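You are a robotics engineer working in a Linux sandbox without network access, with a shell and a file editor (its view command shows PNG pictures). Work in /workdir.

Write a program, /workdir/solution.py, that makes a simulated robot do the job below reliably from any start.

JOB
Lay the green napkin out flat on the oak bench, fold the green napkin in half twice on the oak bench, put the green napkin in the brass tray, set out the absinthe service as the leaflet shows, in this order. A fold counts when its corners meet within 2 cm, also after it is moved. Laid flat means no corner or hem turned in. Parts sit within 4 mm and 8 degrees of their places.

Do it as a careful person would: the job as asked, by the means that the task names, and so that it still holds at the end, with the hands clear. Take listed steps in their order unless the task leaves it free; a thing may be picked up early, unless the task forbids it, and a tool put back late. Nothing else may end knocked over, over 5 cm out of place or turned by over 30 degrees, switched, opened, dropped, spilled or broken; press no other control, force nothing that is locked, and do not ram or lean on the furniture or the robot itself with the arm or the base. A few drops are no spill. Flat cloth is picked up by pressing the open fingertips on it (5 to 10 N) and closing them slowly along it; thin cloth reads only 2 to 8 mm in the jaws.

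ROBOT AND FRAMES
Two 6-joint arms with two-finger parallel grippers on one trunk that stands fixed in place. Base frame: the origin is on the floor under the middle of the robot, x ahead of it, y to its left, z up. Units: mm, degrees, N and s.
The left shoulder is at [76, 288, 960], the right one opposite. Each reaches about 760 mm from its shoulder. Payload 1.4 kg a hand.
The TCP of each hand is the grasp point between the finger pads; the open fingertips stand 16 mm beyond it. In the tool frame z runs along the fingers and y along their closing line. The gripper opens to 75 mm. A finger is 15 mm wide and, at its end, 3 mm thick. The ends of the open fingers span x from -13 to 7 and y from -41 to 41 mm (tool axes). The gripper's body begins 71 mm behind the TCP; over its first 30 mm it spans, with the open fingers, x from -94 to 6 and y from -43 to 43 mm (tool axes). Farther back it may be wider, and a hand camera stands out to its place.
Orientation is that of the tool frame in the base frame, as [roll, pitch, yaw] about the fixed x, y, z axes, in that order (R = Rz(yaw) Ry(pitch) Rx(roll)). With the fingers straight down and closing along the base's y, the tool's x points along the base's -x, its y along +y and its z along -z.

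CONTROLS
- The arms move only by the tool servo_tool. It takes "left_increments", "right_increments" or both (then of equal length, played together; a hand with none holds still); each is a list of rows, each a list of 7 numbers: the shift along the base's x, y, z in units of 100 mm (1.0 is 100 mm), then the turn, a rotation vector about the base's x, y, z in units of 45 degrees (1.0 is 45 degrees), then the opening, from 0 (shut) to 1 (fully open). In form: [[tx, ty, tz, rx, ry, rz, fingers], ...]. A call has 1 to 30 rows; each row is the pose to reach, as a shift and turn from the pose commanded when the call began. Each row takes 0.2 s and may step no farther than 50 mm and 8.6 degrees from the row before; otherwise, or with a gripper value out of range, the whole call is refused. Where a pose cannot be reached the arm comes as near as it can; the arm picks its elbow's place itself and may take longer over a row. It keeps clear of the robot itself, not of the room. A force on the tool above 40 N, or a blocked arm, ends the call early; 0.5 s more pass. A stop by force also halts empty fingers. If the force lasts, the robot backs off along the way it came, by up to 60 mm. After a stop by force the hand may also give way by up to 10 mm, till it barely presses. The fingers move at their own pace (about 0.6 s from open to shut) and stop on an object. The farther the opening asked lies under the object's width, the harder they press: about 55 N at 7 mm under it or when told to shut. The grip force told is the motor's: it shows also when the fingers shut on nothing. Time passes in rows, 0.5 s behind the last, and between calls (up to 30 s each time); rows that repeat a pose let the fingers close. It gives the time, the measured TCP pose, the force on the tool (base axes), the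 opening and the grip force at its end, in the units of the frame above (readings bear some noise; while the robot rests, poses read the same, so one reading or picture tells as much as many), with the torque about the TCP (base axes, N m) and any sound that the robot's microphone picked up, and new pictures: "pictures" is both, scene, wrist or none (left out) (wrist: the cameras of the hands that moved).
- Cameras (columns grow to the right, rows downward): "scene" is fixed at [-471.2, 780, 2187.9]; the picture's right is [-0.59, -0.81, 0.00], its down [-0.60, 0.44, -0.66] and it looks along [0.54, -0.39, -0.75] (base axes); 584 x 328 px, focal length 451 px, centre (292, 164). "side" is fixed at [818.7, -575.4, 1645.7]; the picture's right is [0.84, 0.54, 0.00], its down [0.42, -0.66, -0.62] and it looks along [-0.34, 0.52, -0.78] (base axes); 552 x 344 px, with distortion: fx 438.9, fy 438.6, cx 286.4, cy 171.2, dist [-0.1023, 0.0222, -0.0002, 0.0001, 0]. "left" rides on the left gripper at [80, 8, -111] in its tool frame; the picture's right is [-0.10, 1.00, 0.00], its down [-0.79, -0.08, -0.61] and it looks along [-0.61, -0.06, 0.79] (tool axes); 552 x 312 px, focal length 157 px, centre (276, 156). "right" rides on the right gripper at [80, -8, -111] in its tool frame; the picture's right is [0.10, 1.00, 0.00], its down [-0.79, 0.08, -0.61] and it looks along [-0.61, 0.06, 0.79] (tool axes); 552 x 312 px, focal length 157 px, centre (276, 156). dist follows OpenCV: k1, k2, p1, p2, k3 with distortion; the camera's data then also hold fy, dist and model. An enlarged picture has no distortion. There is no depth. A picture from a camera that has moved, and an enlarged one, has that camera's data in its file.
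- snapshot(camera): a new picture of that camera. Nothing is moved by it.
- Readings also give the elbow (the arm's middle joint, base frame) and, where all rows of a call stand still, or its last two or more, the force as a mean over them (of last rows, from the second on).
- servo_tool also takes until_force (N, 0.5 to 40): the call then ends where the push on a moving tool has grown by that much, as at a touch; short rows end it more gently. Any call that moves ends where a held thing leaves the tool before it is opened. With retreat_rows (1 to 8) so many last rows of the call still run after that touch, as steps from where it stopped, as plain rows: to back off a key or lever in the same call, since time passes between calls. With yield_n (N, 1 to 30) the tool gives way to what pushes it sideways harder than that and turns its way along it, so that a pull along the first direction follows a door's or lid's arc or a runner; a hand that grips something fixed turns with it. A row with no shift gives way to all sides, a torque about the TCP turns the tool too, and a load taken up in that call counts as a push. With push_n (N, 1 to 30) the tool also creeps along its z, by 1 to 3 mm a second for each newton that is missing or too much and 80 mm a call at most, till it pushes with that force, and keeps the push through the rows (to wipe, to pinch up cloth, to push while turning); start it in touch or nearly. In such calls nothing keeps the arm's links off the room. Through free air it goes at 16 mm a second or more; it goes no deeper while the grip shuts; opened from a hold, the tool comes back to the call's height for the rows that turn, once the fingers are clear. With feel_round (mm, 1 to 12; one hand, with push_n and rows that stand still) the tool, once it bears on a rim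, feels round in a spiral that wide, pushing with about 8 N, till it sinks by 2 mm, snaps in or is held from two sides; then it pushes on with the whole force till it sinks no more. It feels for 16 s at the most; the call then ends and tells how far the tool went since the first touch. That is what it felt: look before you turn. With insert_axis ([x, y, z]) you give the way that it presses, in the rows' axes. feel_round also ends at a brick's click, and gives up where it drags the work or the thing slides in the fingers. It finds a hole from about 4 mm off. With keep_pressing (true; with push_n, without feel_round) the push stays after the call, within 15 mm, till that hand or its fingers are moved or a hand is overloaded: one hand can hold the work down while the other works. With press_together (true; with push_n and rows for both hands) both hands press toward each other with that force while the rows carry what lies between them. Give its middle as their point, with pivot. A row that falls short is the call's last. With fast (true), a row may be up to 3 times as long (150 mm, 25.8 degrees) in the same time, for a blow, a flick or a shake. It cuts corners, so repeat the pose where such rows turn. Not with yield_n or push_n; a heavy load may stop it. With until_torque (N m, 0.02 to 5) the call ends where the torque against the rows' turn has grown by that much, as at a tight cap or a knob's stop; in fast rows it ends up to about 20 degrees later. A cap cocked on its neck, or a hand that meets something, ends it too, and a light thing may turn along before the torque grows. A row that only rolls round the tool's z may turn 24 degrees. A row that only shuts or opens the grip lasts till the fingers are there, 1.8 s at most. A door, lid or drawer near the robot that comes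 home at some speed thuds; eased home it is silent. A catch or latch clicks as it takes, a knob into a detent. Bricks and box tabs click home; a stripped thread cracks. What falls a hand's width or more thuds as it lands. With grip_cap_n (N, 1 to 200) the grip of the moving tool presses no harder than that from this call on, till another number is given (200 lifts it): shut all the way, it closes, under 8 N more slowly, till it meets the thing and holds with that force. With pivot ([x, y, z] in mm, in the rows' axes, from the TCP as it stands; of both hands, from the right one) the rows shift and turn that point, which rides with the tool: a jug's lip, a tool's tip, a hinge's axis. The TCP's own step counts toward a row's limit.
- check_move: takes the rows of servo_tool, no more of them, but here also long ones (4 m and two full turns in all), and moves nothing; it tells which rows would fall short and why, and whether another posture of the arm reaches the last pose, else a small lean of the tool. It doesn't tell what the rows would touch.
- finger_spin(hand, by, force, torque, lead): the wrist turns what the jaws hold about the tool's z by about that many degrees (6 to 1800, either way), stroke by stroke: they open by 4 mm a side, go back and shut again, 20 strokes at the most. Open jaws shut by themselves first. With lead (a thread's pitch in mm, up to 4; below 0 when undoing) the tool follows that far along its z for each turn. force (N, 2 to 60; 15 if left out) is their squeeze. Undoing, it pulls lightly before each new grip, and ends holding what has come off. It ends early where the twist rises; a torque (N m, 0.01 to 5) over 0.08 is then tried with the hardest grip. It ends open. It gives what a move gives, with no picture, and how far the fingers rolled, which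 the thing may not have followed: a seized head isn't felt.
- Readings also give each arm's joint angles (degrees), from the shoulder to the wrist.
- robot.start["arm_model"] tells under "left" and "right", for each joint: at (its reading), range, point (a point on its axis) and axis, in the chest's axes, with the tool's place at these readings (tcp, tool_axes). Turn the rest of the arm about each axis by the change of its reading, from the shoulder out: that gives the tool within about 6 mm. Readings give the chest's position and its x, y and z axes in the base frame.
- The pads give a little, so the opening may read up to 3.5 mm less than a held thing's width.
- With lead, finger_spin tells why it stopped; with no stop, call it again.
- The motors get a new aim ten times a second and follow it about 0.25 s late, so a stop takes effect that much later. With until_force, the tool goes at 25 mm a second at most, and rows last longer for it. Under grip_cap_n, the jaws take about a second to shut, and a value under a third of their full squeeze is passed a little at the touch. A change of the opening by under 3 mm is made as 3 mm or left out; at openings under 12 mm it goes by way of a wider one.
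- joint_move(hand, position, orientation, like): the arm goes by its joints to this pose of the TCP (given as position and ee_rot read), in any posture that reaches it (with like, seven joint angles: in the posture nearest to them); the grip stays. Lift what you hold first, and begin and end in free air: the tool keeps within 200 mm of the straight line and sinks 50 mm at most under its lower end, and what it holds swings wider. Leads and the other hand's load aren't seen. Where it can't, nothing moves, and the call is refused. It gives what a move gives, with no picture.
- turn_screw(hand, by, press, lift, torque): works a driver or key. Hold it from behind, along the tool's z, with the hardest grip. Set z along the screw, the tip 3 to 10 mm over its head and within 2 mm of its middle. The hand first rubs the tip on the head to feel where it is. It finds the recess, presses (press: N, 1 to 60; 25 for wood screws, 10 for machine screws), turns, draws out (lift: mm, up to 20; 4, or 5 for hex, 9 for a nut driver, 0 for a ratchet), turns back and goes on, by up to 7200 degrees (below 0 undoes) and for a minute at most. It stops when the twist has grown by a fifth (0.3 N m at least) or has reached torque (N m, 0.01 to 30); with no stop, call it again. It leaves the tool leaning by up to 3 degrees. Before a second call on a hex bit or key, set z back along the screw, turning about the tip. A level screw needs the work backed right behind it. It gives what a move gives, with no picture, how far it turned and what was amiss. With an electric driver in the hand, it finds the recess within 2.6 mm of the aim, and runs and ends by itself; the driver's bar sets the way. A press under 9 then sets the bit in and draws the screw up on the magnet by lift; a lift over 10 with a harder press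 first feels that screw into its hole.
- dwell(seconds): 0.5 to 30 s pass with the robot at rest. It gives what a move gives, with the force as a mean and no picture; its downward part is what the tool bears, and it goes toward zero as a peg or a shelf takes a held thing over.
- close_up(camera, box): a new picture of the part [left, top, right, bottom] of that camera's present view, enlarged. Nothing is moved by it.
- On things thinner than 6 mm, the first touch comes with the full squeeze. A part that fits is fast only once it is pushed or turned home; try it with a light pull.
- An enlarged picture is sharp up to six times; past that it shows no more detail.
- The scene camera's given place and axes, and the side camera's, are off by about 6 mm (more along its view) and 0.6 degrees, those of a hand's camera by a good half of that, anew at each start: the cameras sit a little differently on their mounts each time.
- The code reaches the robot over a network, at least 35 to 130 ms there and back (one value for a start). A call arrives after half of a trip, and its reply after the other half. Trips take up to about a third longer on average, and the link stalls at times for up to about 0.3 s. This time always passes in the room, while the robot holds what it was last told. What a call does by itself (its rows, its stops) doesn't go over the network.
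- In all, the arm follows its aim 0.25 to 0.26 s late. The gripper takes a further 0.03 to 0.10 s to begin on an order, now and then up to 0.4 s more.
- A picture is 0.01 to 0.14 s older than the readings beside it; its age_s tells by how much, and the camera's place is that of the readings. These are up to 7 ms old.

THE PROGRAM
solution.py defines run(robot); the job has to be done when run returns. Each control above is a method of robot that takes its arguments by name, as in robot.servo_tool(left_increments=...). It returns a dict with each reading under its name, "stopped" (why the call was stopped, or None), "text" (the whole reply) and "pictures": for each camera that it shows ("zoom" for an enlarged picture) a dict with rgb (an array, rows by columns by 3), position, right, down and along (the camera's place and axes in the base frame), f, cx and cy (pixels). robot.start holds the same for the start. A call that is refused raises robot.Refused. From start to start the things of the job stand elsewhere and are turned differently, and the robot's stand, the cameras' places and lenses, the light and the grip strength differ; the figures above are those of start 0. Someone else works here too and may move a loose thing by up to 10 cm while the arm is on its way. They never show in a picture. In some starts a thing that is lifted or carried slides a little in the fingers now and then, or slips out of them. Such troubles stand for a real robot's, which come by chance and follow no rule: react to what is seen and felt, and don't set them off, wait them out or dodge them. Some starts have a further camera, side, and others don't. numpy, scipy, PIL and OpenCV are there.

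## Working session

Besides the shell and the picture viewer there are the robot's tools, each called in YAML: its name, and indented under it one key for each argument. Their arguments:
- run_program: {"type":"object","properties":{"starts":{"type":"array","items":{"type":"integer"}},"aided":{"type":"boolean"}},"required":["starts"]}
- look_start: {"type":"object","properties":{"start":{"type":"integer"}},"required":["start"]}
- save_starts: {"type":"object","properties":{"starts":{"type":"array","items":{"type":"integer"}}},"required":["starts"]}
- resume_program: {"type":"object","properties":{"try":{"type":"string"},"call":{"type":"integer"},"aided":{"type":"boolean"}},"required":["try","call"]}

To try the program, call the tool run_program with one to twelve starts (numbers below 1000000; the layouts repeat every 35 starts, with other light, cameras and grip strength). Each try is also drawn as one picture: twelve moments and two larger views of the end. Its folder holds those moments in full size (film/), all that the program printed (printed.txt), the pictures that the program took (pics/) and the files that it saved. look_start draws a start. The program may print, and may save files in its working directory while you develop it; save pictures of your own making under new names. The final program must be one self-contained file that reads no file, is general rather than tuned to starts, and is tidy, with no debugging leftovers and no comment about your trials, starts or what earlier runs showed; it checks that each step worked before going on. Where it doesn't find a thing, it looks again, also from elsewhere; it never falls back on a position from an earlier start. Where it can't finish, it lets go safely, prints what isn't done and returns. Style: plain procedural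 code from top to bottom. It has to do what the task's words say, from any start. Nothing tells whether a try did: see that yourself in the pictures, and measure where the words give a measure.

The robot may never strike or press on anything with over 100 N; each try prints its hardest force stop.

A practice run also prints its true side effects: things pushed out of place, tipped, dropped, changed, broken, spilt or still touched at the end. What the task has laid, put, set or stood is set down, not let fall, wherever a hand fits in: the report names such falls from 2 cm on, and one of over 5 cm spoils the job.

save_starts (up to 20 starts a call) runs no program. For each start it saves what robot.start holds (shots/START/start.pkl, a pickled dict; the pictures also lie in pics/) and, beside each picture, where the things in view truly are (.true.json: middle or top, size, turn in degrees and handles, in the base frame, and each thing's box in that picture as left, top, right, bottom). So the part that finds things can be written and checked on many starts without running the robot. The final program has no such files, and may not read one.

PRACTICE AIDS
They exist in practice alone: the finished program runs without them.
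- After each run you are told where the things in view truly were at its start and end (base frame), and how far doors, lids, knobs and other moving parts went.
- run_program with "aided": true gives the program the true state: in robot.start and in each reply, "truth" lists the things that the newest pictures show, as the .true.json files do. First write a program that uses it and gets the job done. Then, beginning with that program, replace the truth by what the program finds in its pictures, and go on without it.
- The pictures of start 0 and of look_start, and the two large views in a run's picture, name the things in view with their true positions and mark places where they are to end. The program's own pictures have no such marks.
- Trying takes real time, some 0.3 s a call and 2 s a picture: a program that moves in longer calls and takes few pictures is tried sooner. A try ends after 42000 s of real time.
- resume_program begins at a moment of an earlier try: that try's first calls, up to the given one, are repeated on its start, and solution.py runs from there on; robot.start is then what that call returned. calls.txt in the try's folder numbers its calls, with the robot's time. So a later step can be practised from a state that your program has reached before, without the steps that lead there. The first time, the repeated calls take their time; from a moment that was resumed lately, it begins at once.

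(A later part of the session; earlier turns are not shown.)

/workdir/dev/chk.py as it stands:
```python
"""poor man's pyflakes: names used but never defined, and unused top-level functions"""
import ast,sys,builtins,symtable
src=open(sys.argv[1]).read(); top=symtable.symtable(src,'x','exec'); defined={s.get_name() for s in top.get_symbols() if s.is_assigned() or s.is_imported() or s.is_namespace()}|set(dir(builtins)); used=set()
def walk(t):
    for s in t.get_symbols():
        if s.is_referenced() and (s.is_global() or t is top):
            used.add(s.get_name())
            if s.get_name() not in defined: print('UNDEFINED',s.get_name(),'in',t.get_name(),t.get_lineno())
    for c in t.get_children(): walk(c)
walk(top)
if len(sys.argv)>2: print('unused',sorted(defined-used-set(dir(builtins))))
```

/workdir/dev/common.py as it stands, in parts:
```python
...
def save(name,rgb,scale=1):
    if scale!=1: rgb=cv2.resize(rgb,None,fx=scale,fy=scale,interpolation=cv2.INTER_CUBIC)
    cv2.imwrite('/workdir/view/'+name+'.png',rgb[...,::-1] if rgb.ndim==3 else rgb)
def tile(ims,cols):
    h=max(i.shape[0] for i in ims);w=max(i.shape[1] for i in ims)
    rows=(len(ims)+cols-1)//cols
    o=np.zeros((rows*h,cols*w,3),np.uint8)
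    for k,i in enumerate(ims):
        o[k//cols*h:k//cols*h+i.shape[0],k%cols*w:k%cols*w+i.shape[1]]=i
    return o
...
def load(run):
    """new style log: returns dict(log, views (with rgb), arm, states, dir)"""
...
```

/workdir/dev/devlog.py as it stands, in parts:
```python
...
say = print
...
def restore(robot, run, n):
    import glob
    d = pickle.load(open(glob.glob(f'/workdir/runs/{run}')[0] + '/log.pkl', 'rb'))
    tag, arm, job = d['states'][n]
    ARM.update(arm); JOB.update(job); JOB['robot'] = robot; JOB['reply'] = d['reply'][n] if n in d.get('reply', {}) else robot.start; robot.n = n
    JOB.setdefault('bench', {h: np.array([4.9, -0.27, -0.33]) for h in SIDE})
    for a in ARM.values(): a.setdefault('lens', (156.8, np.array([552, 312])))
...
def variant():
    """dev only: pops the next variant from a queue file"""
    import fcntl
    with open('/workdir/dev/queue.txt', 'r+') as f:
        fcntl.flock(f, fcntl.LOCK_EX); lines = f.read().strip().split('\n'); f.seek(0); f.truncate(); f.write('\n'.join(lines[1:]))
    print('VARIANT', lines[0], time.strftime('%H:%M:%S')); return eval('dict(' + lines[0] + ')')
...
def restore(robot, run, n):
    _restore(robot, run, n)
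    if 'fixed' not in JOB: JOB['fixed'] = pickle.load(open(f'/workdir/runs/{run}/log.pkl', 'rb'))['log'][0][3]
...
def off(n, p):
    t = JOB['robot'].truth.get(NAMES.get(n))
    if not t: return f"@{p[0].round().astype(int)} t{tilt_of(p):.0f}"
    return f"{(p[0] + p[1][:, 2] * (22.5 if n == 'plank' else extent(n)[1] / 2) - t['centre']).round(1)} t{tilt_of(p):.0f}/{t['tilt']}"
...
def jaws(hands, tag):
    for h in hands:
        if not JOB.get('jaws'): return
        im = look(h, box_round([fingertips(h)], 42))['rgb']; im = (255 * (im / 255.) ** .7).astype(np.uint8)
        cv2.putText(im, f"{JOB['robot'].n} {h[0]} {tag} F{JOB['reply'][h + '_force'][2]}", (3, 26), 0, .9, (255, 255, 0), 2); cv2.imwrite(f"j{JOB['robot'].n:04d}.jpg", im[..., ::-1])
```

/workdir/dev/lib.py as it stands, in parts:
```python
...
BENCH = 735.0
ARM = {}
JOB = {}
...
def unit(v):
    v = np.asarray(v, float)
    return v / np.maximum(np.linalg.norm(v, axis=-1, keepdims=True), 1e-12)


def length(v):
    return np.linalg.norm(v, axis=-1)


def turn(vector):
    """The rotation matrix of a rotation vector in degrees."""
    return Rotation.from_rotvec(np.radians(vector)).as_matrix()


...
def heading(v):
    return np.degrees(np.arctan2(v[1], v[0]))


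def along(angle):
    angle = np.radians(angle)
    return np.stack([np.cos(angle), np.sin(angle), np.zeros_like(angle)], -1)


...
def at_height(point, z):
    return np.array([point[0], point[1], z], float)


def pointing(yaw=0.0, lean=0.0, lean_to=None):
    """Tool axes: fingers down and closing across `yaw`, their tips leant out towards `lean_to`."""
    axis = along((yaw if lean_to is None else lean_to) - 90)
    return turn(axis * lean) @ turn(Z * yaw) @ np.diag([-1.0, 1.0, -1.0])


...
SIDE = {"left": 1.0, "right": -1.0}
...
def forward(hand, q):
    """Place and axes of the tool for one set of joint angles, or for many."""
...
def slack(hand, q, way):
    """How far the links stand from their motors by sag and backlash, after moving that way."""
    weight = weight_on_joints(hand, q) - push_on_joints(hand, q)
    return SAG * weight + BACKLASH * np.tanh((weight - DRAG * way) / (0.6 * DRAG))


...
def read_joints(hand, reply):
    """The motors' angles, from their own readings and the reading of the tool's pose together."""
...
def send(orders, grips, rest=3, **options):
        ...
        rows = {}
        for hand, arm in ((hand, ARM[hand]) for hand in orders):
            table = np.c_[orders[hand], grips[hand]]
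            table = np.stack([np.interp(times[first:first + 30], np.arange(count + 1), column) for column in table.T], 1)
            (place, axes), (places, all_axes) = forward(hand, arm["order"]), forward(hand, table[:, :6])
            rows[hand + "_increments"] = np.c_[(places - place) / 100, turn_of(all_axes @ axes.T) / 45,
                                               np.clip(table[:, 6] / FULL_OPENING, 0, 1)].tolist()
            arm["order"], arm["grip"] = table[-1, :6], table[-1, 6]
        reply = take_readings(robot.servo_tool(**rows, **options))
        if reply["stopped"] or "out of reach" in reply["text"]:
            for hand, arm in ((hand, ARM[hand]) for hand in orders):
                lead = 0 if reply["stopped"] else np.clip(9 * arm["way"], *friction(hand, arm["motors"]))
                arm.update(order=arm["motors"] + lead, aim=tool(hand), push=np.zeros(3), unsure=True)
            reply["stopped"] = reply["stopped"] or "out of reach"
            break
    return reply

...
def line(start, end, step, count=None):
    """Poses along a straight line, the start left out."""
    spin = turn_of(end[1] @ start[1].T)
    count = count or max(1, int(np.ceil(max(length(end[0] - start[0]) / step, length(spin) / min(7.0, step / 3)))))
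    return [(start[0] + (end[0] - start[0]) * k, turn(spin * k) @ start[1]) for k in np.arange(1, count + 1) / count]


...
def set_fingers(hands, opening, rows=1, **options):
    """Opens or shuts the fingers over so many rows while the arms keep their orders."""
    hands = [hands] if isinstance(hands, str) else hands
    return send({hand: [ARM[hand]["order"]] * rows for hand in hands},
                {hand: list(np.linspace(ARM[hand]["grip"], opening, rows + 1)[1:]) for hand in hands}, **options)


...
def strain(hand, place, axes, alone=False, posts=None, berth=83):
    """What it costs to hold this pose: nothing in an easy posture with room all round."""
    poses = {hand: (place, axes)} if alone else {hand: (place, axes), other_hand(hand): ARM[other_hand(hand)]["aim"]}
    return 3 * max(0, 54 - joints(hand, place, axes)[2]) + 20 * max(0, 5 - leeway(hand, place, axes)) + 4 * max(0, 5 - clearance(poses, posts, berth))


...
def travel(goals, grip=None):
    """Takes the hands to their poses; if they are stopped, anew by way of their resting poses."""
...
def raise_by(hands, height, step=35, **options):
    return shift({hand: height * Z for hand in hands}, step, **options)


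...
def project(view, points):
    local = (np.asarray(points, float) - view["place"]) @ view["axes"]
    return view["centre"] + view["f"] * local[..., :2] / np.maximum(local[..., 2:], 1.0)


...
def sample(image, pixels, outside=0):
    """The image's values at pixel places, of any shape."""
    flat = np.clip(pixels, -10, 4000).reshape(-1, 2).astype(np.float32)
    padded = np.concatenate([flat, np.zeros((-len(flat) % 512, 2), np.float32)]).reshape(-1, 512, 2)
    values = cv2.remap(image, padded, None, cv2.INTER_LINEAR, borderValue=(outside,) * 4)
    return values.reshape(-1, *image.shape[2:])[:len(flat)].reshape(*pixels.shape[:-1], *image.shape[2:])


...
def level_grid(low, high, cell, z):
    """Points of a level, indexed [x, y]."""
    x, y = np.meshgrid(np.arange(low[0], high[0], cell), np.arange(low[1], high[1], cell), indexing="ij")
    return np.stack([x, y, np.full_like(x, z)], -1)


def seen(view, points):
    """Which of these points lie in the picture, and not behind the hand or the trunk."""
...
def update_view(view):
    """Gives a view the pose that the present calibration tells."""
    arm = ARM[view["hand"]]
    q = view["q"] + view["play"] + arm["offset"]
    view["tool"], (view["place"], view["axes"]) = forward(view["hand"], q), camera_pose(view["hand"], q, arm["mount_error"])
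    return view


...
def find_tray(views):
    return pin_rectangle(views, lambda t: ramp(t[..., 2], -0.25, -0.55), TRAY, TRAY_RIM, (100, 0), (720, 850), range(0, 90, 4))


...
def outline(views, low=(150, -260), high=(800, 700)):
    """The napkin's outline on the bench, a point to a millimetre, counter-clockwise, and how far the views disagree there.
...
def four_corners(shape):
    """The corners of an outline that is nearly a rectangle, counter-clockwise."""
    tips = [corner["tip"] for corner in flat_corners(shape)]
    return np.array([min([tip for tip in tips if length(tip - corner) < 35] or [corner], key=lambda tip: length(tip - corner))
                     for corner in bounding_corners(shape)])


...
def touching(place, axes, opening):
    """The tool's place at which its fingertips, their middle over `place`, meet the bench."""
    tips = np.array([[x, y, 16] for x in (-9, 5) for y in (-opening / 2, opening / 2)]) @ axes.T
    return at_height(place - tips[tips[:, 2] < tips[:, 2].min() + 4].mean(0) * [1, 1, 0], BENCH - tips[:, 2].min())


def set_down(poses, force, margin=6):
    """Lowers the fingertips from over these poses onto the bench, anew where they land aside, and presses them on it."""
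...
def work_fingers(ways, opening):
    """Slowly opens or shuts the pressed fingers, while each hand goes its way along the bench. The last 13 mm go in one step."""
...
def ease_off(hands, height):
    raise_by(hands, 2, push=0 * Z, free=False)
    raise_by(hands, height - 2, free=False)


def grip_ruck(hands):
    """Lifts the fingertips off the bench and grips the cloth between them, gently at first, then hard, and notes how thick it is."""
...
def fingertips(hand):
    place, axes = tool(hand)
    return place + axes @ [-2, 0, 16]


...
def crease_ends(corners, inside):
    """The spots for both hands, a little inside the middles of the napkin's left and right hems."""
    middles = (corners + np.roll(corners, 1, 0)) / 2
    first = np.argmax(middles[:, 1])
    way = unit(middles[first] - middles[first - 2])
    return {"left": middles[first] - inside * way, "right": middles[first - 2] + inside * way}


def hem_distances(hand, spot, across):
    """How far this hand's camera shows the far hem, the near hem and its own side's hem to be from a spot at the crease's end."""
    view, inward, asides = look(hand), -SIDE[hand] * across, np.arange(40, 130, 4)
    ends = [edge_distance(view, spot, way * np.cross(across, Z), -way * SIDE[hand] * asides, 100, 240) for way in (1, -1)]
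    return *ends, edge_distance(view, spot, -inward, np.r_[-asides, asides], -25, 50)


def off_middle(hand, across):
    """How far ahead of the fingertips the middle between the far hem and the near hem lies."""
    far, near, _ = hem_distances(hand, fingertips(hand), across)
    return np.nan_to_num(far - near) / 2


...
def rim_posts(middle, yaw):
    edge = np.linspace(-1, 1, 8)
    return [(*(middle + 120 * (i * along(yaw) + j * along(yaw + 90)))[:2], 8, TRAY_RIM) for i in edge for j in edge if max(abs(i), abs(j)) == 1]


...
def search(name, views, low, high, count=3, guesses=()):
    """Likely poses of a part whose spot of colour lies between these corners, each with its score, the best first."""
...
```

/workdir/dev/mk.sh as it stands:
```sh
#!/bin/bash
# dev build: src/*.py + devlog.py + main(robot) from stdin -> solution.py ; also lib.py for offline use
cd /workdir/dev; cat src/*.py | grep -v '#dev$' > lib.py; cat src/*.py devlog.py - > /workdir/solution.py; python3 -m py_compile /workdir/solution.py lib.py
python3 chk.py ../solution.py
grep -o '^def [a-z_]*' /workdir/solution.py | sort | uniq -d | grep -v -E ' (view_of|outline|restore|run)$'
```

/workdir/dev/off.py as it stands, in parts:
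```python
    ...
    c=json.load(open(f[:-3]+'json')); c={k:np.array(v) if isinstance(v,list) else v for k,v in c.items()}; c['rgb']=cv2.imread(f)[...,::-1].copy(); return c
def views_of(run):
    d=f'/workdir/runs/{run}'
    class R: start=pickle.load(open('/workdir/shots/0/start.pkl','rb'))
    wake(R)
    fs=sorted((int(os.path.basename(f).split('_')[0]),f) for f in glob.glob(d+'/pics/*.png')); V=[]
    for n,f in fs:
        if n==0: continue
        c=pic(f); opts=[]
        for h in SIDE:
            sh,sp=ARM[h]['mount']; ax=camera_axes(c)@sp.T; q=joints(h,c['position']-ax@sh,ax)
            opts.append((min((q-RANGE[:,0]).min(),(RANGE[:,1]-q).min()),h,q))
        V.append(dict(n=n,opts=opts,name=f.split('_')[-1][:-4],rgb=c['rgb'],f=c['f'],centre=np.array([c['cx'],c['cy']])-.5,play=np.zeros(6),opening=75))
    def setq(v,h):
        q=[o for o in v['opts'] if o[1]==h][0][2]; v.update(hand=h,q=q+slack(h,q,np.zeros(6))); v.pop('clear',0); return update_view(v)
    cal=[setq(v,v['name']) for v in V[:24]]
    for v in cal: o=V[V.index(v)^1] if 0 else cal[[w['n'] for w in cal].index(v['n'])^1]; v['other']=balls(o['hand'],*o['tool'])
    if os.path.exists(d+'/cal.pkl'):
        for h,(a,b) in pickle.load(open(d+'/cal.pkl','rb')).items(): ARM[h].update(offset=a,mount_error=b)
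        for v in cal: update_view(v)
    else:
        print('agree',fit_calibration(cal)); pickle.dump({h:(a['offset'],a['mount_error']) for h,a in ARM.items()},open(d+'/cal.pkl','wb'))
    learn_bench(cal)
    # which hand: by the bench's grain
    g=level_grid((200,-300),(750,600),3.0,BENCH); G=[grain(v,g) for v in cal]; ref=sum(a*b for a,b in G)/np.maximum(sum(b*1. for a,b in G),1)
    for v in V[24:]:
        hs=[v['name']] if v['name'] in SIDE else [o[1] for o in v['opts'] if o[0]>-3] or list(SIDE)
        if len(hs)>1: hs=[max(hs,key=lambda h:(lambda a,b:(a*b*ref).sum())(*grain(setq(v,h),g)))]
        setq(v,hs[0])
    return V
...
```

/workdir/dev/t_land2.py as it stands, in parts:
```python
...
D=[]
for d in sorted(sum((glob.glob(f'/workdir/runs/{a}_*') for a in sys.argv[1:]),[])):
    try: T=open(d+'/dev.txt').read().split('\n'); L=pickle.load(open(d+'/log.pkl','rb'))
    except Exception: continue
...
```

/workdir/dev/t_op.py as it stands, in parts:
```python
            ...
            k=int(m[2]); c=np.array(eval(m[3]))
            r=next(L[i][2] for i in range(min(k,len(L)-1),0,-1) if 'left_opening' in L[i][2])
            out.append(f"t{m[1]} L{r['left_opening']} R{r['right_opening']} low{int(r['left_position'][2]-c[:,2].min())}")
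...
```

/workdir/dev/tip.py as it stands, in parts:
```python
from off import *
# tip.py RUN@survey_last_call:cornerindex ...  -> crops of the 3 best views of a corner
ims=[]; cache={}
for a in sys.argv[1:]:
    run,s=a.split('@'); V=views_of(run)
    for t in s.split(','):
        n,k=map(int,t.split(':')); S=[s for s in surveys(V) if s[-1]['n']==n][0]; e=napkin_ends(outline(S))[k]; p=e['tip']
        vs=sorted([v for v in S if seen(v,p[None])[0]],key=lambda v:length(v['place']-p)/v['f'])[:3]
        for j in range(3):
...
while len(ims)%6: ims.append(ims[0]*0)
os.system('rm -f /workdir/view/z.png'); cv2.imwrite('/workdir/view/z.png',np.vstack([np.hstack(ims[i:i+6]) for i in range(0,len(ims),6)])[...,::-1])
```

```bash
cd /workdir/dev; cat > t_tuck.py <<'E'
from off import *
ims=[]
for run,ns in (('1001',[425,450,465,478,494]),('1003',[1039,1050,1060,1069]),('1011',[400,414,426]),('1002',[524,539,553])):
    V=views_of('113_start'+run); N=[v['n'] for v in V]
    for n in ns:
        k=N.index(n); vs=V[k:k+2]; sh=outline(vs); m,yaw,sc=find_tray(V[k:k+4][:2]); g=level_grid(m[:2]-190,m[:2]+189.9,1.6,740)
        im=(sum(sample(v['rgb'],project(v,g))*1.*seen(v,g)[...,None] for v in vs)/np.maximum(sum(seen(v,g)*1. for v in vs),1)[...,None]).astype(np.uint8)[::-1,::-1].copy(); px=lambda p:(int((m[1]+190-p[1])/1.6),int((m[0]+190-p[0])/1.6))
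        for p in sh[0]: cv2.circle(im,px(p),0,(0,0,255),-1)
        for p in rim_posts(m,yaw): cv2.circle(im,px(p),1,(255,0,0),-1)
        r=abs((sh[0]-m)@along(np.array([yaw,yaw+90])).T).max(); cv2.putText(im,f'{run}#{n} {r:.0f}',(2,14),0,.5,(255,255,0),1); ims.append(im)
while len(ims)%5: ims.append(ims[0]*0)
os.system('rm -f /workdir/view/z.png'); cv2.imwrite('/workdir/view/z.png',np.vstack([np.hstack(ims[i:i+5]) for i in range(0,len(ims),5)])[...,::-1])
E
python3 t_tuck.py
```

```text
Traceback (most recent call last):
  File "/workdir/dev/t_tuck.py", line 8, in <module>
    for p in sh[0]: cv2.circle(im,px(p),0,(0,0,255),-1)
             ~~^^^
TypeError: 'NoneType' object is not subscriptable
```

View /workdir/view/z.png

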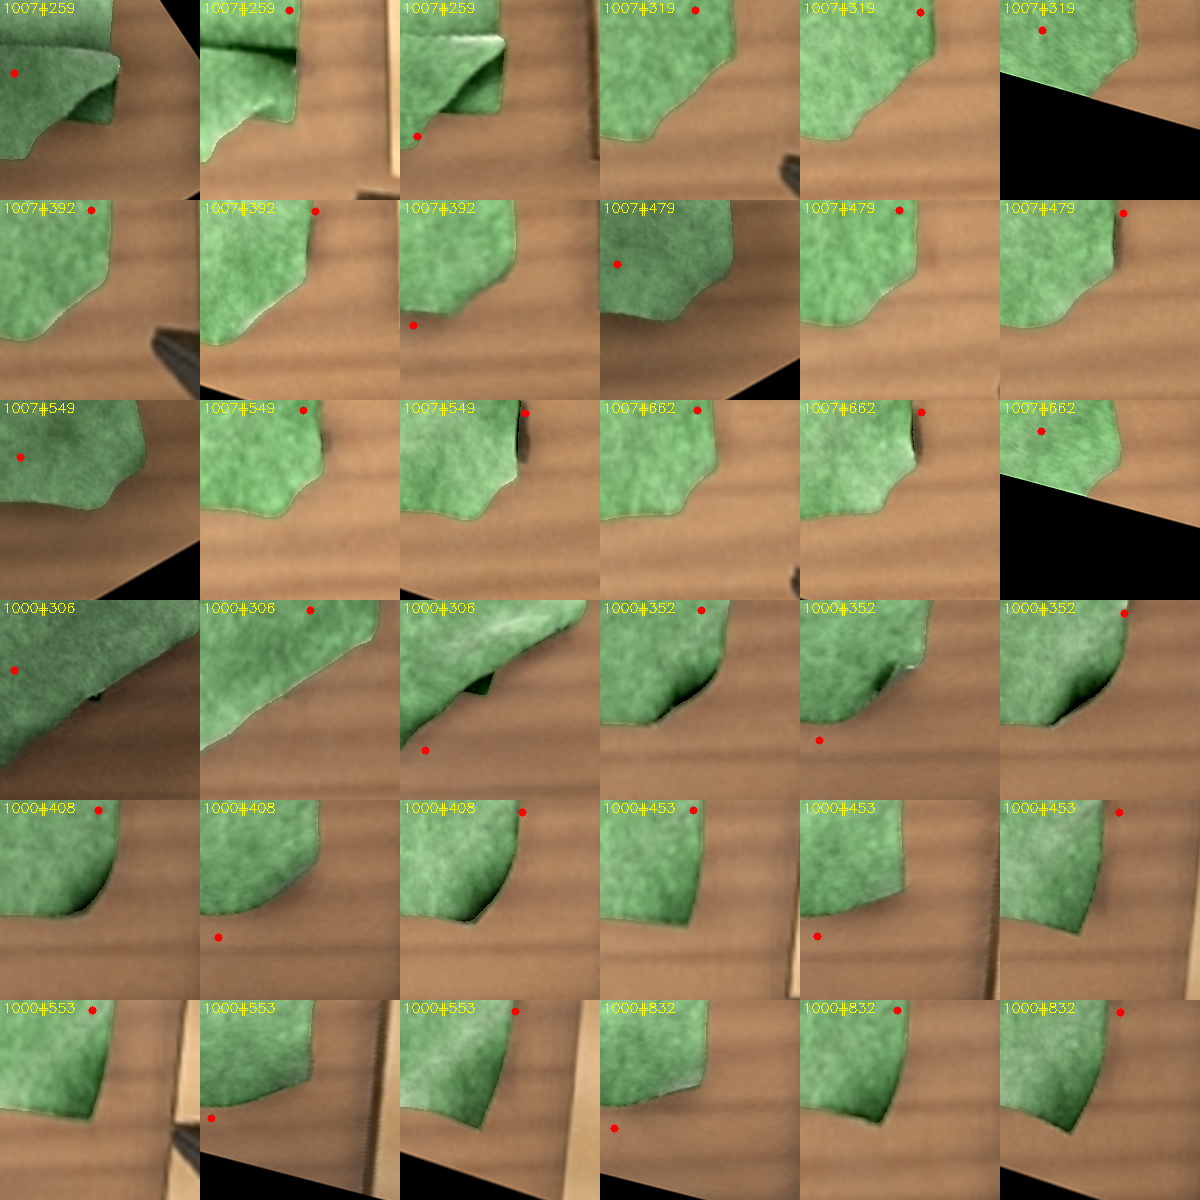

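```bash
cd /workdir/dev; rm -f ../view/z.png; python3 - <<'E'
s=open('off.py').read()
s=s.replace("def views_of(run):","def views_of(run,force=None):").replace("if len(hs)>1: hs=","if force: hs=[force]\n        if len(hs)>1: hs=")
open('off.py','w').write(s)
s=open('t_tuck.py').read()
s=s.replace("views_of('113_start'+run)","views_of('113_start'+run,'left')").replace("        for p in sh[0]:","        if sh is None: continue\n        for p in sh[0]:")
open('t_tuck.py','w').write(s)
E
python3 t_tuck.py && ls ../view/z.png
```

```text
../view/z.png
```

View /workdir/view/z.png

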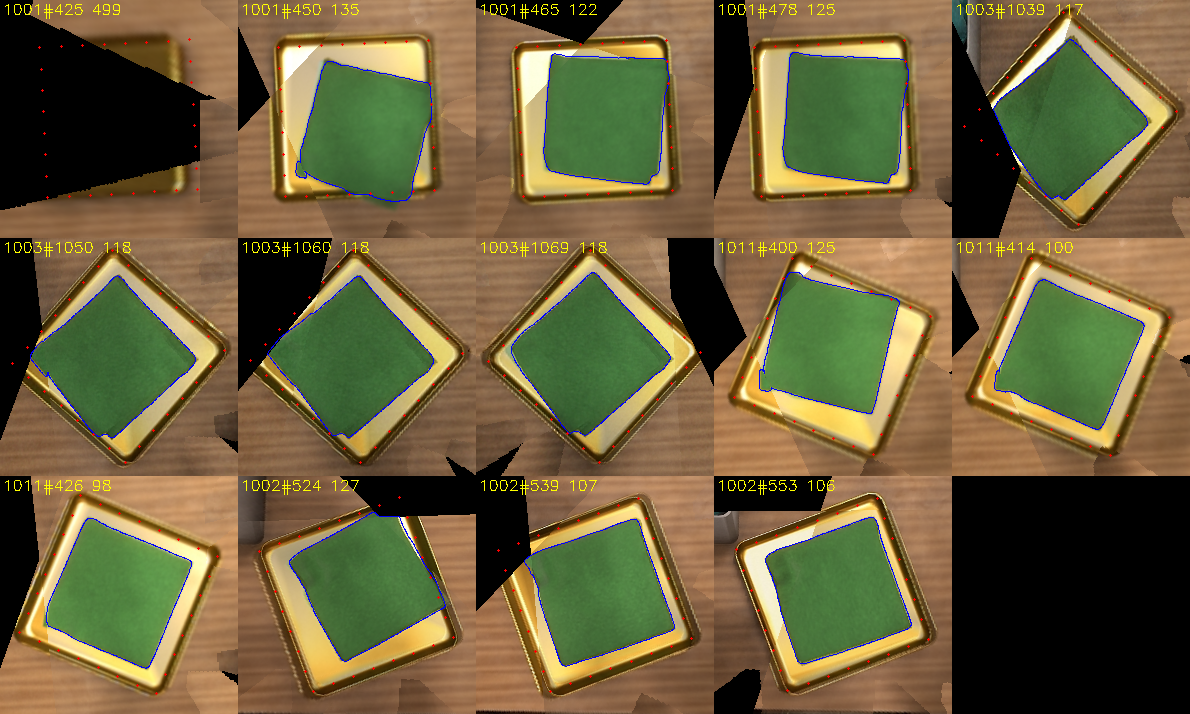

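```bash
cd /workdir/dev; cat > t_cc.py <<'E'
import sys,re,os
from lib import *
from common import *
ims=[]
for d in sorted(sum((glob.glob(f'/workdir/runs/{a}') for a in sys.argv[1:]),[])):
    L=load(os.path.basename(d)); ARM.update(L['arm']); G=L['log']
    for n,e in enumerate(G):
        r=e[2]
        if e[0]=='servo_tool' and 40<r.get('left_opening',0)<47 and r['orders']['left'][1][2]<-3 and n+6<len(G) and G[n+1][2].get('left_opening',99)<20:
            vs=[v for v in L['views'] if n-26<v['n']<n and 'rgb' in v]
            def tips(r):
                q=read_joints('left',r); p,R=forward('left',q+ARM['left']['offset']+slack('left',q,0*q)); return [[p+R@[x,s*r['left_opening']/2,16] for x in (-9,5)] for s in (-1,1)]
            a,b=np.array(tips(r)),np.array(tips(G[n+1][2])); p=a.mean((0,1))
            vs=[v for v in vs if seen(v,a.reshape(-1,3)).all()]
            if not vs: continue
            v=min(vs,key=lambda v:length(v['place']-p)/v['f']); g=level_grid(p[:2]-40,p[:2]+40-.01,.45,BENCH+2); o=cv2.remap(v['rgb'],project(v,g).astype(np.float32),None,cv2.INTER_CUBIC)[::-1,::-1].copy()
            px=lambda q:(int((p[1]+40-q[1])/.45),int((p[0]+40-q[0])/.45))
            for t,c in ((a,(255,255,255)),(b,(255,0,0))):
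                for f in t: cv2.line(o,px(f[0]),px(f[1]),c,1)
            cv2.putText(o,f"{d[-3:]}#{n} {G[n+6][2].get('left_opening')} z{a[...,2].min()-735:.0f} {b[...,2].min()-735:.0f}",(2,12),0,.42,(255,255,0),1); ims.append(o[:176,:176])
while len(ims)%7: ims.append(ims[0]*0)
os.system('rm -f /workdir/view/z.png'); save('z',tile(ims,7))
E
python3 t_cc.py '100_*' '102_*' && ls ../view/z.png
```

```text
../view/z.png
```

View /workdir/view/z.png

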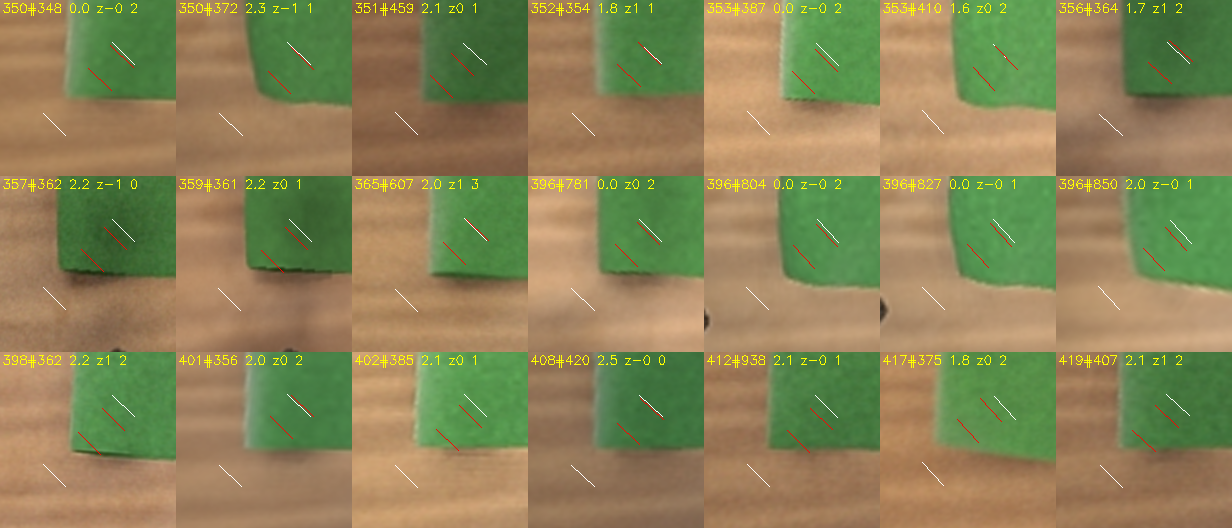

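```bash
cd /workdir/dev; cat > t_tent.py <<'E'
from off import *
for run in sys.argv[1:]:
    V=views_of('113_start'+run,'left') ; s=run
    for v in V[24:]:
        if v['name']=='zoom' or v['n']>1500: continue
        h=v['name']; q=[o for o in v['opts'] if o[1]==h][0][2]; v.update(hand=h,q=q+slack(h,q,np.zeros(6))); v.pop('clear',0); update_view(v)
        p,R=v['tool']; tip=p+R@[-2,0,16]
        if tip[2]>850 or tip[1]<-170: continue
        v['opening']=2 if 748<tip[2]<780 else 50
        across=unit(np.cross(R[:,1],Z)); across*=np.sign(across[1]); lib.look=lambda hand:v
        f,n,e=lib.hem_distances(h,tip,across)
        s+=('\n    ' if tip[2]>780 and h=='left' else '')+(f" {h[0]}{'T' if v['opening']<9 else 's'} {f-n:.0f}/{f+n:.0f} e{e:.0f} c{np.degrees(R[2,1])*np.sign(R[0,1]):.1f}" if tip[2]<780 else '')
    print(s)
E
python3 t_tent.py 1019 1005 1002 1000 1001 1003 > /tmp/a1 & python3 t_tent.py 1004 1006 1007 1008 1011 1030 > /tmp/a2; wait; cat /tmp/a1 /tmp/a2; grep -h "moved\|hang 1" ../runs/11[0-2]_*/dev.txt | head -20; cat ../runs/11[0-2]_*/printed.txt | cut -c1-250
```

```text
1019
     ls -14/375 e14 c-0.1 rs 0/364 e16 c-0.2 ls 4/368 e14 c-0.2 lT 31/336 e16 c0.1 rT 1/335 e14 c0.0
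     ls -14/370 e15 c-1.3 rs -0/371 e16 c-0.1 ls 3/366 e15 c-1.2 lT 30/337 e16 c-1.1 rT -1/338 e16 c-0.2
     ls -18/371 e12 c-2.3 rs -3/371 e16 c-0.2 ls 4/367 e14 c-2.4 lT 31/340 e18 c-2.6 rT -1/337 e14 c-0.1
     ls -17/367 e14 c-3.9 rs -3/373 e16 c-0.2 ls 2/369 e14 c-3.8 lT -9/375 e14 c-3.8 rT 0/341 e18 c0.1
1005
     ls 7/379 e14 c-0.3 rs -2/375 e14 c-0.3 lT 24/332 e17 c-0.2 rT -5/344 e14 c-0.1
     ls 8/378 e16 c-1.6 rs -5/372 e16 c-0.1 ls 6/380 e16 c-1.4 ls 0/380 e16 c-1.7 lT -31/373 e14 c-0.9 rT -6/346 e16 c-0.0
     ls nan/nan e13 c-0.2 rs -3/376 e16 c-0.4 lT -3/336 e16 c0.0 rT -4/343 e16 c-0.2
1002
     ls -5/380 e15 c-0.2 rs -3/372 e12 c0.2 ls 3/380 e14 c-0.3 lT 26/330 e19 c-0.3 rT -4/341 e8 c-0.4
     ls -5/379 e14 c-1.4 rs 1/372 e9 c-0.2 ls 5/379 e13 c-1.3 lT -0/336 e15 c-1.4 rT -1/341 e10 c-0.1
1000
     ls -2/383 e14 c-0.4 rs -2/368 e17 c0.2 lT -7/334 e18 c-0.2 rT -1/344 e16 c0.1
1001
     ls -2/371 e14 c0.1 rs 4/371 e18 c-0.3 lT 2/331 e17 c-1.0 rT -0/339 e15 c-0.1
1003
     ls -2/356 e16 c-0.0 rs 4/370 e18 c-0.0 lT -2/335 e19 c-0.1 rT 8/340 e16 c0.0
1004
     ls 1/371 e14 c-0.5 rs -6/369 e18 c0.1 lT -1/333 e15 c-0.1 rT 2/334 e17 c-0.0
1006
     ls 0/370 e14 c-0.2 rs -2/370 e17 c0.3 lT 4/332 e19 c-0.6 rT -4/340 e14 c0.2
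1007
     ls 10/373 e15 c-0.3 rs 2/377 e16 c0.1 ls 2/372 e15 c-0.3 lT 1/336 e18 c-0.2 rT -1/342 e16 c0.4
1008
     ls nan/nan e15 c-0.1 rs 1/369 e17 c0.1 lT -0/335 e18 c-0.1 rT -2/339 e15 c0.1
1011
     ls 6/378 e14 c-0.3 rs -2/374 e17 c0.1 lT 2/338 e18 c-0.1 rT -3/344 e15 c-0.0
1030
     ls -10/369 e14 c-0.2 rs -5/371 e17 c-0.1 ls 2/371 e13 c0.0 lT 2/334 e15 c-0.1 rT 2/339 e16 c-0.1
l 11 [  4. 336.] r 10 [ -1. 351.] 
l 35 [  4. 323.] r 36 [ -6. 340.] 
l 66 [  6. 282.] r 65 [ -5. 306.] 
l 95 [  5. 239.] r 97 [ -0. 259.] 
[[652, 361, 741], [605, 5, 757], [631, -13, 760], [663, 355, 746]]
strip [  5 377   3 375]
l 12 [ 27. 337.] r 16 [  4. 345.] 
l 39 [ 35. 324.] r 40 [  1. 330.] 
l 68 [ 43. 285.] r 70 [ -0. 298.] 
l 98 [nan nan] r 97 [  1. 251.] 
[[633, 334, 757], [614, -36, 755], [672, -53, 757], [659, 317, 736]]
strip [ 38 377  15 377]
l 12 [  2. 334.] r 13 [  8. 329.] 
l 37 [  2. 322.] r 38 [  6. 326.] 
l 66 [  7. 282.] r 67 [  6. 300.] 
l 98 [  6. 234.] r 96 [ 12. 255.] 
[[618, 306, 741], [606, -54, 758], [622, -63, 754], [651, 306, 743]]
strip [  5 374   6 375]
```

```bash
cd /workdir/dev; cat > t_set.py <<'E'
import sys,glob,pickle,re,os,numpy as np
from lib import *
for d in sorted(sum((glob.glob(f'/workdir/runs/{a}_*') for a in sys.argv[1:]),[])):
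    T=open(d+'/dev.txt').read().split('\n'); H={}; mv=''
    try: L=pickle.load(open(d+'/log.pkl','rb')); ARM.update(L['arm'])
    except Exception: continue
    for i,l in enumerate(T):
        if l.startswith('   hems l') or l.startswith('   hems r'): H.setdefault(l.split()[1],[]).append([*map(float,l[l.index('[')+1:l.index(']')].split())])
        if l.startswith('   moved'): mv=re.sub(' +',' ',l[9:l.index(']')+1])
        if l.startswith('strip #'):
            n=int(re.search(r'#(\d+)',l)[1]); c=np.array(eval(l[l.index('[['):l.index(']]')+2]),float); s=''
            G=L['log']; k=max(k for k in range(n) if G[k][0]=='servo_tool' and 47<G[k][2]['left_opening']<53 and G[k][2]['orders']['left'][1][2]<-3); j=next(j for j in range(k+1,n) if G[j][0]=='servo_tool')
            for h in SIDE:
                P=[]
                for r in (G[k][2],G[j][2],G[j+5][2]):
                    q=read_joints(h,r); p,R=forward(h,q+ARM[h]['offset']+slack(h,q,0*q)); P.append(p+R@[-2,0,16])
                o=np.argsort(-SIDE[h]*c[:,1])[:2]
                s+=f" {h[0]} set {[round(a-b) if a==a and b==b else None for a,b,_ in H[h][1:]]} slid {(P[1]-P[0])[0]:.0f} {(P[2]-P[1])[0]:.0f} err {abs(c[o[0],0]-c[o[1],0]):.0f} |"
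            print(d[-12:-9],d[-3:],s.replace(', ',','),mv); H={}
E
python3 t_set.py 088 100 101 102 109
```

```text
Traceback (most recent call last):
  File "/workdir/dev/t_set.py", line 18, in <module>
    s+=f" {h[0]} set {[round(a-b) if a==a and b==b else None for a,b,_ in H[h][1:]]} slid {(P[1]-P[0])[0]:.0f} {(P[2]-P[1])[0]:.0f} err {abs(c[o[0],0]-c[o[1],0]):.0f} |"
                                                                 ^^^^^
ValueError: not enough values to unpack (expected 3, got 2)
```

```bash
cd /workdir/dev; sed -i 's/for a,b,_ in H/for a,b,*_ in H/' t_set.py; python3 t_set.py 088 100 101 102 109
```

```text
088 280  l set [1,5] slid 3 -3 err 1 | r set [3,-5] slid 2 -2 err 28 | [ 16. 35. -22. -18.]
088 286  l set [-2,-2] slid -0 -2 err 1 | r set [0,7] slid -2 2 err 3 | [ 17. 15. -22. -18.]
088 287  l set [11,8,2,-1] slid 2 -1 err 15 | r set [-6,6,-3,-3] slid -2 2 err 1 | [ 32. 10. -24. -15.]
088 292  l set [1,4] slid 2 -0 err 15 | r set [1,4] slid 3 -4 err 2 | [ 20. 17. -17. -20.]
088 293  l set [4,6] slid 1 2 err 3 | r set [-6,1,7] slid 2 -2 err 2 | [ 18. 17. -21. -22.]
088 303  l set [2,4] slid 1 0 err 2 | r set [-5,6] slid -3 1 err 1 | [ 15. 15. -23. -14.]
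088 305  l set [2,1] slid 2 -1 err 2 | r set [-4,0] slid 1 -2 err 4 | [ 19. 19. -18. -18.]
088 308  l set [6,1,7] slid 2 -1 err 1 | r set [0,-2] slid 1 -0 err 5 | [ 17. 16. -20. -17.]
100 350  l set [7,-2,1] slid 1 2 err 6 | r set [1,0] slid -0 0 err 5 | [ 20. 16. -20. -12.]
100 351  l set [-4,-1] slid 1 -0 err 1 | r set [0,9] slid -1 -1 err 0 | [ 17. 16. -23. -21.]
100 352  l set [8,-1,-1] slid 1 -1 err 1 | r set [-2,2] slid 4 -1 err 1 | [ 20. 25. -16. -15.]
100 353  l set [2,4] slid 2 2 err 2 | r set [-1,0] slid -1 0 err 16 | [ 17. 20. -36. -18.]
100 356  l set [-5,3] slid 1 -3 err 2 | r set [-2,2] slid -1 3 err 4 | [ 17. 17. -19. -24.]
100 357  l set [4,7] slid 3 -2 err 1 | r set [4,5] slid 2 1 err 4 | [ 20. 20. -20. -20.]
100 359  l set [1,-1] slid 1 -1 err 2 | r set [-2,1] slid -0 0 err 3 | [ 17. 20. -17. -17.]
100 365  l set [-2,1] slid -0 -2 err 1 | r set [-4,-3] slid 1 -0 err 2 | [ 17. 19. -16. -20.]
101 370  l set [-1,5,0] slid 0 0 err 0 | r set [-3,3,2] slid 1 -1 err 3 | [ 18. 20. -19. -21.]
101 371  l set [-5,1,4] slid -1 0 err 4 | r set [-2,3,8] slid -1 0 err 20 | [ 13. 20. -16. -17.]
101 373  l set [9,None,-2,2] slid 0 -1 err 5 | r set [1,-1,2] slid -1 1 err 1 | [ 17. 18. -20. -15.]
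101 375  l set [-11,5,8,8] slid 1 3 err 0 | r set [2,3,3] slid 3 -1 err 2 | [ 17. 21. -17. -19.]
101 377  l set [0,1,-3] slid 0 -2 err 3 | r set [-3,-4,-2] slid 1 1 err 0 | [ 17. 18. -17. -23.]
101 378  l set [-9,2,5,4] slid 2 -2 err 2 | r set [0,2,3] slid 2 -0 err 2 | [ 17. 21. -18. -24.]
101 381  l set [-2,-2,-4] slid 3 -5 err 4 | r set [-5,-4,-3] slid 0 -1 err 4 | [ 16. 18. -19. -21.]
102 396  l set [None,2] slid -2 0 err 1 | r set [0,-7] slid -0 -1 err 4 | [ 16. 21. -25. -20.]
102 398  l set [-2,2] slid -0 -0 err 2 | r set [-4,-2] slid -0 -1 err 1 | [ 16. 16. -17. -19.]
102 401  l set [0,2] slid 2 -2 err 0 | r set [2,4] slid 0 1 err 4 | [ 20. 18. -20. -19.]
102 402  l set [None,0] slid 2 1 err 1 | r set [-1,2] slid -0 -2 err 5 | [ 19. 20. -18. -19.]
102 408  l set [-3,3] slid 6 -6 err 1 | r set [3,4] slid 0 -0 err 2 | [ 24. 18. -18. -17.]
102 412  l set [-2,2] slid -2 2 err 5 | r set [0,0] slid 1 -1 err 0 | [ 16. 20. -16. -19.]
102 417  l set [2,10] slid 1 1 err 35 | r set [-4,-1] slid 0 3 err 2 | [ 29. 15. -20. -11.]
102 419  l set [1,1] slid 3 -5 err 4 | r set [-9,3,7] slid 4 -2 err 0 | [ 18. 18. -23. -22.]
109 420  l set [0,2] slid 4 -5 err 1 | r set [4,-8] slid 0 1 err 12 | [ 24. 44. -43. -16.]
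109 421  l set [7,3,6] slid 3 -5 err 0 | r set [2,-1] slid 2 -3 err 3 | [ 19. 13. -22. -19.]
109 422  l set [4,6] slid 1 -4 err 4 | r set [6,4,0] slid -1 2 err 1 | [ 17. 17. -17. -18.]
109 425  l set [3,3] slid 0 1 err 1 | r set [-8,-1,5] slid -3 -1 err 1 | [ 18. 13. -23. -19.]
109 426  l set [4,3] slid 2 -1 err 3 | r set [0,15] slid 2 -2 err 14 | [ 17. 29. -22. -20.]
109 427  l set [-4,1] slid -1 1 err 1 | r set [-3,2] slid 1 -3 err 15 | [ 17. 17. -22. -19.]
109 432  l set [-5,-3] slid 0 -3 err 1 | r set [-2,0] slid -1 -2 err 4 | [ 20. 13. -19. -17.]
109 436  l set [-1,1] slid 1 -2 err 2 | r set [2,2] slid 1 4 err 2 | [ 17. 18. -18. -17.]
109 442  l set [-9,6,3,12] slid -1 -2 err 36 | r set [2,6] slid 1 0 err 3 | [ 27. 15. -18. -16.]
109 445  l set [-6,4,12] slid 2 -3 err 1 | r set [-1,-1] slid 1 0 err 2 | [ 21. 17. -17. -25.]
109 449  l set [-3,3] slid -1 1 err 4 | r set [3,1] slid 1 -0 err 12 | [ 16. 19. -24. -19.]
109 450  l set [-2,5] slid 3 1 err 2 | r set [1,-1] slid 1 1 err 3 | [ 18. 18. -22. -16.]
```

```bash
cd /workdir/dev; cp -r src src_old16
grep "mark" ../runs/109_start442/dev.txt | head -12 | tr '\n' ';'; echo; grep "mark" ../runs/100_start350/dev.txt | head -12| tr '\n' ';'; echo; grep "mark" ../runs/100_start353/dev.txt | head -12| tr '\n' ';'; echo; grep mark ../runs/102_start417/dev.txt | head -8| tr '\n' ';'; sed -n '150,200p' devlog.py; cat sub.py
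```

```text
== mark cal call 49 t=94.6 real 228;== mark parked call 96 t=206.4 real 319;== mark dragged call 115 t=256.2 real 378;== mark triangle call 146 t=324.1 real 545;== mark free call 183 t=404.7 real 831;== mark flat call 306 t=693.0 real 1112;== mark pinched call 338 t=742.1 real 1215;== mark strip call 342 t=755.6 real 1259;== mark rolling call 349 t=781.2 real 1348;== mark rolled call 369 t=830.3 real 1489;== mark quarter call 373 t=836.8 real 1496;== mark folded call 385 t=864.7 real 1517;
== mark cal call 49 t=96.7 real 228;== mark clear_bench call 61 t=136.2 real 258;== mark parked call 75 t=167.3 real 284;== mark dragged call 93 t=217.1 real 357;== mark triangle call 130 t=307.8 real 621;== mark free call 176 t=411.4 real 955;== mark flat call 256 t=607.3 real 1163;== mark pinched call 286 t=653.2 real 1294;== mark strip call 289 t=663.9 real 1336;== mark rolling call 296 t=689.2 real 1422;== mark rolled call 324 t=757.0 real 1639;== mark quarter call 328 t=764.0 real 1646;
== mark cal call 49 t=94.5 real 178;== mark clear_bench call 83 t=168.8 real 249;== mark parked call 97 t=201.1 real 275;== mark dragged call 116 t=251.2 real 345;== mark triangle call 148 t=324.5 real 573;== mark free call 193 t=423.7 real 886;== mark flat call 309 t=725.7 real 1210;== mark pinched call 330 t=754.3 real 1286;== mark strip call 333 t=764.5 real 1329;== mark rolling call 340 t=789.6 real 1416;== mark rolled call 364 t=846.3 real 1611;== mark quarter call 368 t=853.0 real 1618;
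== mark cal call 49 t=98.8 real 229;== mark clear_bench call 64 t=140.0 real 261;== mark parked call 87 t=197.0 real 417;== mark dragged call 110 t=259.6 real 504;== mark triangle call 142 t=328.3 real 738;== mark free call 178 t=411.6 real 986;== mark flat call 306 t=713.4 real 1318;== mark pinched call 325 t=740.5 real 1381;def corners_(c):
    print('   sides', length(c - np.roll(c, 1, 0)).round(), 'diag', length(c[:2] - c[2:]).round(), 'h', c[:, 2] - 736)
def jaws(hands, tag):
    for h in hands:
        if not JOB.get('jaws'): return
        im = look(h, box_round([fingertips(h)], 42))['rgb']; im = (255 * (im / 255.) ** .7).astype(np.uint8)
        cv2.putText(im, f"{JOB['robot'].n} {h[0]} {tag} F{JOB['reply'][h + '_force'][2]}", (3, 26), 0, .9, (255, 255, 0), 2); cv2.imwrite(f"j{JOB['robot'].n:04d}.jpg", im[..., ::-1])
def sub(f,a,b,n=1):
    f='/workdir/dev/'+('src/' if f[0].isdigit() else '')+f+('' if f.endswith('.py') else '.py'); s=open(f).read(); assert a in s,(f,a); open(f,'w').write(s.replace(a,b) if n==0 else s.replace(a,b,n))
def fun(f,name,new):
    """replace a top-level function"""
    import re
    f='/workdir/dev/'+('src/' if f[0].isdigit() else '')+f+('' if f.endswith('.py') else '.py'); s=open(f).read(); m=re.search(r'^def '+name+r'\(.*?(?=\n\n\n|\n*\Z)',s,re.S|re.M); assert m,name
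    open(f,'w').write(s[:m.start()]+new.strip('\n')+s[m.end():] if new else s[:m.start()]+s[m.end():].lstrip('\n'))
```

```bash
cd /workdir/dev; cat > m_p1.py <<'E'
def main(robot):
    v = variant(); restore(robot, v.get('run', '102_start417'), v.get('n', 306)); JOB['jaws'] = True; lead = dict(zip(SIDE, v['aim']))
    corners = four_corners(JOB['shape']); inside = 16; W = v.get('w', 50)
    spots = crease_ends(corners, inside); across = unit(spots["left"] - spots["right"]); ahead = np.cross(across, Z)
    axes = {hand: min((turn(v.get('cant', 0) * across) @ pointing(heading(across), lean) for lean in range(-30, 31, 6)),
                      key=lambda axes: strain(hand, at_height(spot + 8 * SIDE[hand] * across, BENCH + 12), axes, alone=True) + 100 * (1 + axes[2, 2])) for hand, spot in spots.items()}
    travel({hand: (at_height(spots[hand], BENCH + 85), axes[hand]) for hand in SIDE}, grip=W)
    for hand, side in SIDE.items():
        far, near, edge = hem_distances(hand, spots[hand], across)
        spots[hand] = spots[hand] + (far - near - lead[hand]) / 2 * ahead + (edge - inside) * side * across
    def both(tag):
        say(tag, [f"{a - b:.0f}/{a + b:.0f}" for a, b, _ in (hem_distances(h, fingertips(h), across) for h in SIDE)], end=' '); jaws(['left'], tag)
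    astray = list(SIDE)
    for last in (False, False, True):
        set_down({hand: (touching(spots[hand], axes[hand], W), axes[hand]) for hand in astray}, v.get('f', 4), 2.5)
        errors = {hand: off_middle(hand, across) - lead[hand] / 2 for hand in astray}
        astray = [hand for hand, error in errors.items() if abs(error) > 2]
        if last or not astray: break
        spots.update({hand: fingertips(hand) + errors[hand] * ahead for hand in astray})
        ease_off(astray, 12)
    both('set')
    work_fingers({hand: 0 * Z for hand in SIDE}, 15); both('ruck')
    if v.get('low'):
        raise_by(SIDE, 1, push=-v['low'] * Z, free=False); set_fingers(list(SIDE), 0, grip_cap_n=6)
    grip_ruck(SIDE); both('grip')
    raise_by(SIDE, 15, free=False); both('tent')
E
./mk.sh < m_p1.py; printf 'aim=(8,8)\naim=(-8,-8)\naim=(4,12)\naim=(-13,-13)\n' > queue.txt
```

```text
(no output)
```

resume_program:
  try: "102_start417"
  call: 306
  aided: true

```text
start 417: the program ran to its end; ended at 743 s after 28 calls; force stops 0; side effects: guest napkin is still touched; picture: runs/114_start417/film.png
truly, at the start (base frame, mm): green napkin middle [499.0, 104.0, 758.0], its own corners [[436.0, 115.0, 736.0], [488.0, -4.0, 736.0], [492.0, 109.0, 806.0], [510.0, 226.0, 736.0]], 18% lying open; oak bench top [587.0, 220.0, 735.0], turned -90.0 degrees; linen tray top [431.0, 451.0, 739.0], turned -68.0 degrees; walnut serving plank middle [525.0, -159.0, 766.0], turned -89.0 degrees; reservoir glass middle [398.0, -158.0, 789.0], turned -91.0 degrees; small carafe middle [269.0, -159.0, 800.0], turned 122.0 degrees; absinthe miniature middle [507.0, -366.0, 784.0], turned 49.0 degrees; dripper bowl middle [249.0, -367.0, 756.0], turned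 -31.0 degrees; absinthe sugar cube middle [479.0, -319.0, 752.0], turned 37.0 degrees; carafe stopper middle [448.0, -256.0, 759.0], turned -132.0 degrees; stirrer middle [350.0, -364.0, 803.0], turned -91.0 degrees; absinthe board middle [382.0, -252.0, 753.0], turned -91.0 degrees; brass tray middle [431.0, 451.0, 746.0], turned -68.0 degrees
truly, at the end (base frame, mm): green napkin middle [444.0, 205.0, 739.0], its own corners [[280.0, 394.0, 736.0], [276.0, 19.0, 736.0], [613.0, 18.0, 736.0], [614.0, 391.0, 736.0]], 89% lying open; oak bench top [587.0, 220.0, 735.0], turned -90.0 degrees; linen tray top [340.0, 559.0, 739.0], turned -78.0 degrees; walnut serving plank middle [525.0, -159.0, 766.0], turned -89.0 degrees; reservoir glass middle [398.0, -158.0, 789.0], turned -91.0 degrees; small carafe middle [269.0, -159.0, 800.0], turned 122.0 degrees; absinthe miniature middle [507.0, -366.0, 784.0], turned 49.0 degrees; dripper bowl middle [249.0, -367.0, 756.0], turned -31.0 degrees; absinthe sugar cube middle [479.0, -319.0, 752.0], turned 37.0 degrees; carafe stopper middle [448.0, -256.0, 759.0], turned -132.0 degrees; stirrer middle [350.0, -364.0, 803.0], turned -91.0 degrees; brass tray middle [340.0, 559.0, 746.0], turned -78.0 degrees; absinthe board middle [382.0, -252.0, 753.0], turned -91.0 degrees; small wooden bin middle [721.0, -270.0, 772.0], turned -87.0 degrees; teal t-shirt middle [582.0, 786.0, 783.0], its own corners (two of the hem, then the upper outer ends) [[571.0, 692.0, 742.0], [565.0, 800.0, 741.0], [693.0, 681.0, 751.0], [510.0, 729.0, 740.0]], the middle of its top edge [636.0, 888.0, 743.0], 12% lying open; absinthe leaflet middle [881.0, 379.0, 868.0], turned -88.0 degrees
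set ['7/381', '5/381'] ruck ['16/342', '7/342'] grip ['20/341', '17/341'] tent ['24/336', '21/348']
```

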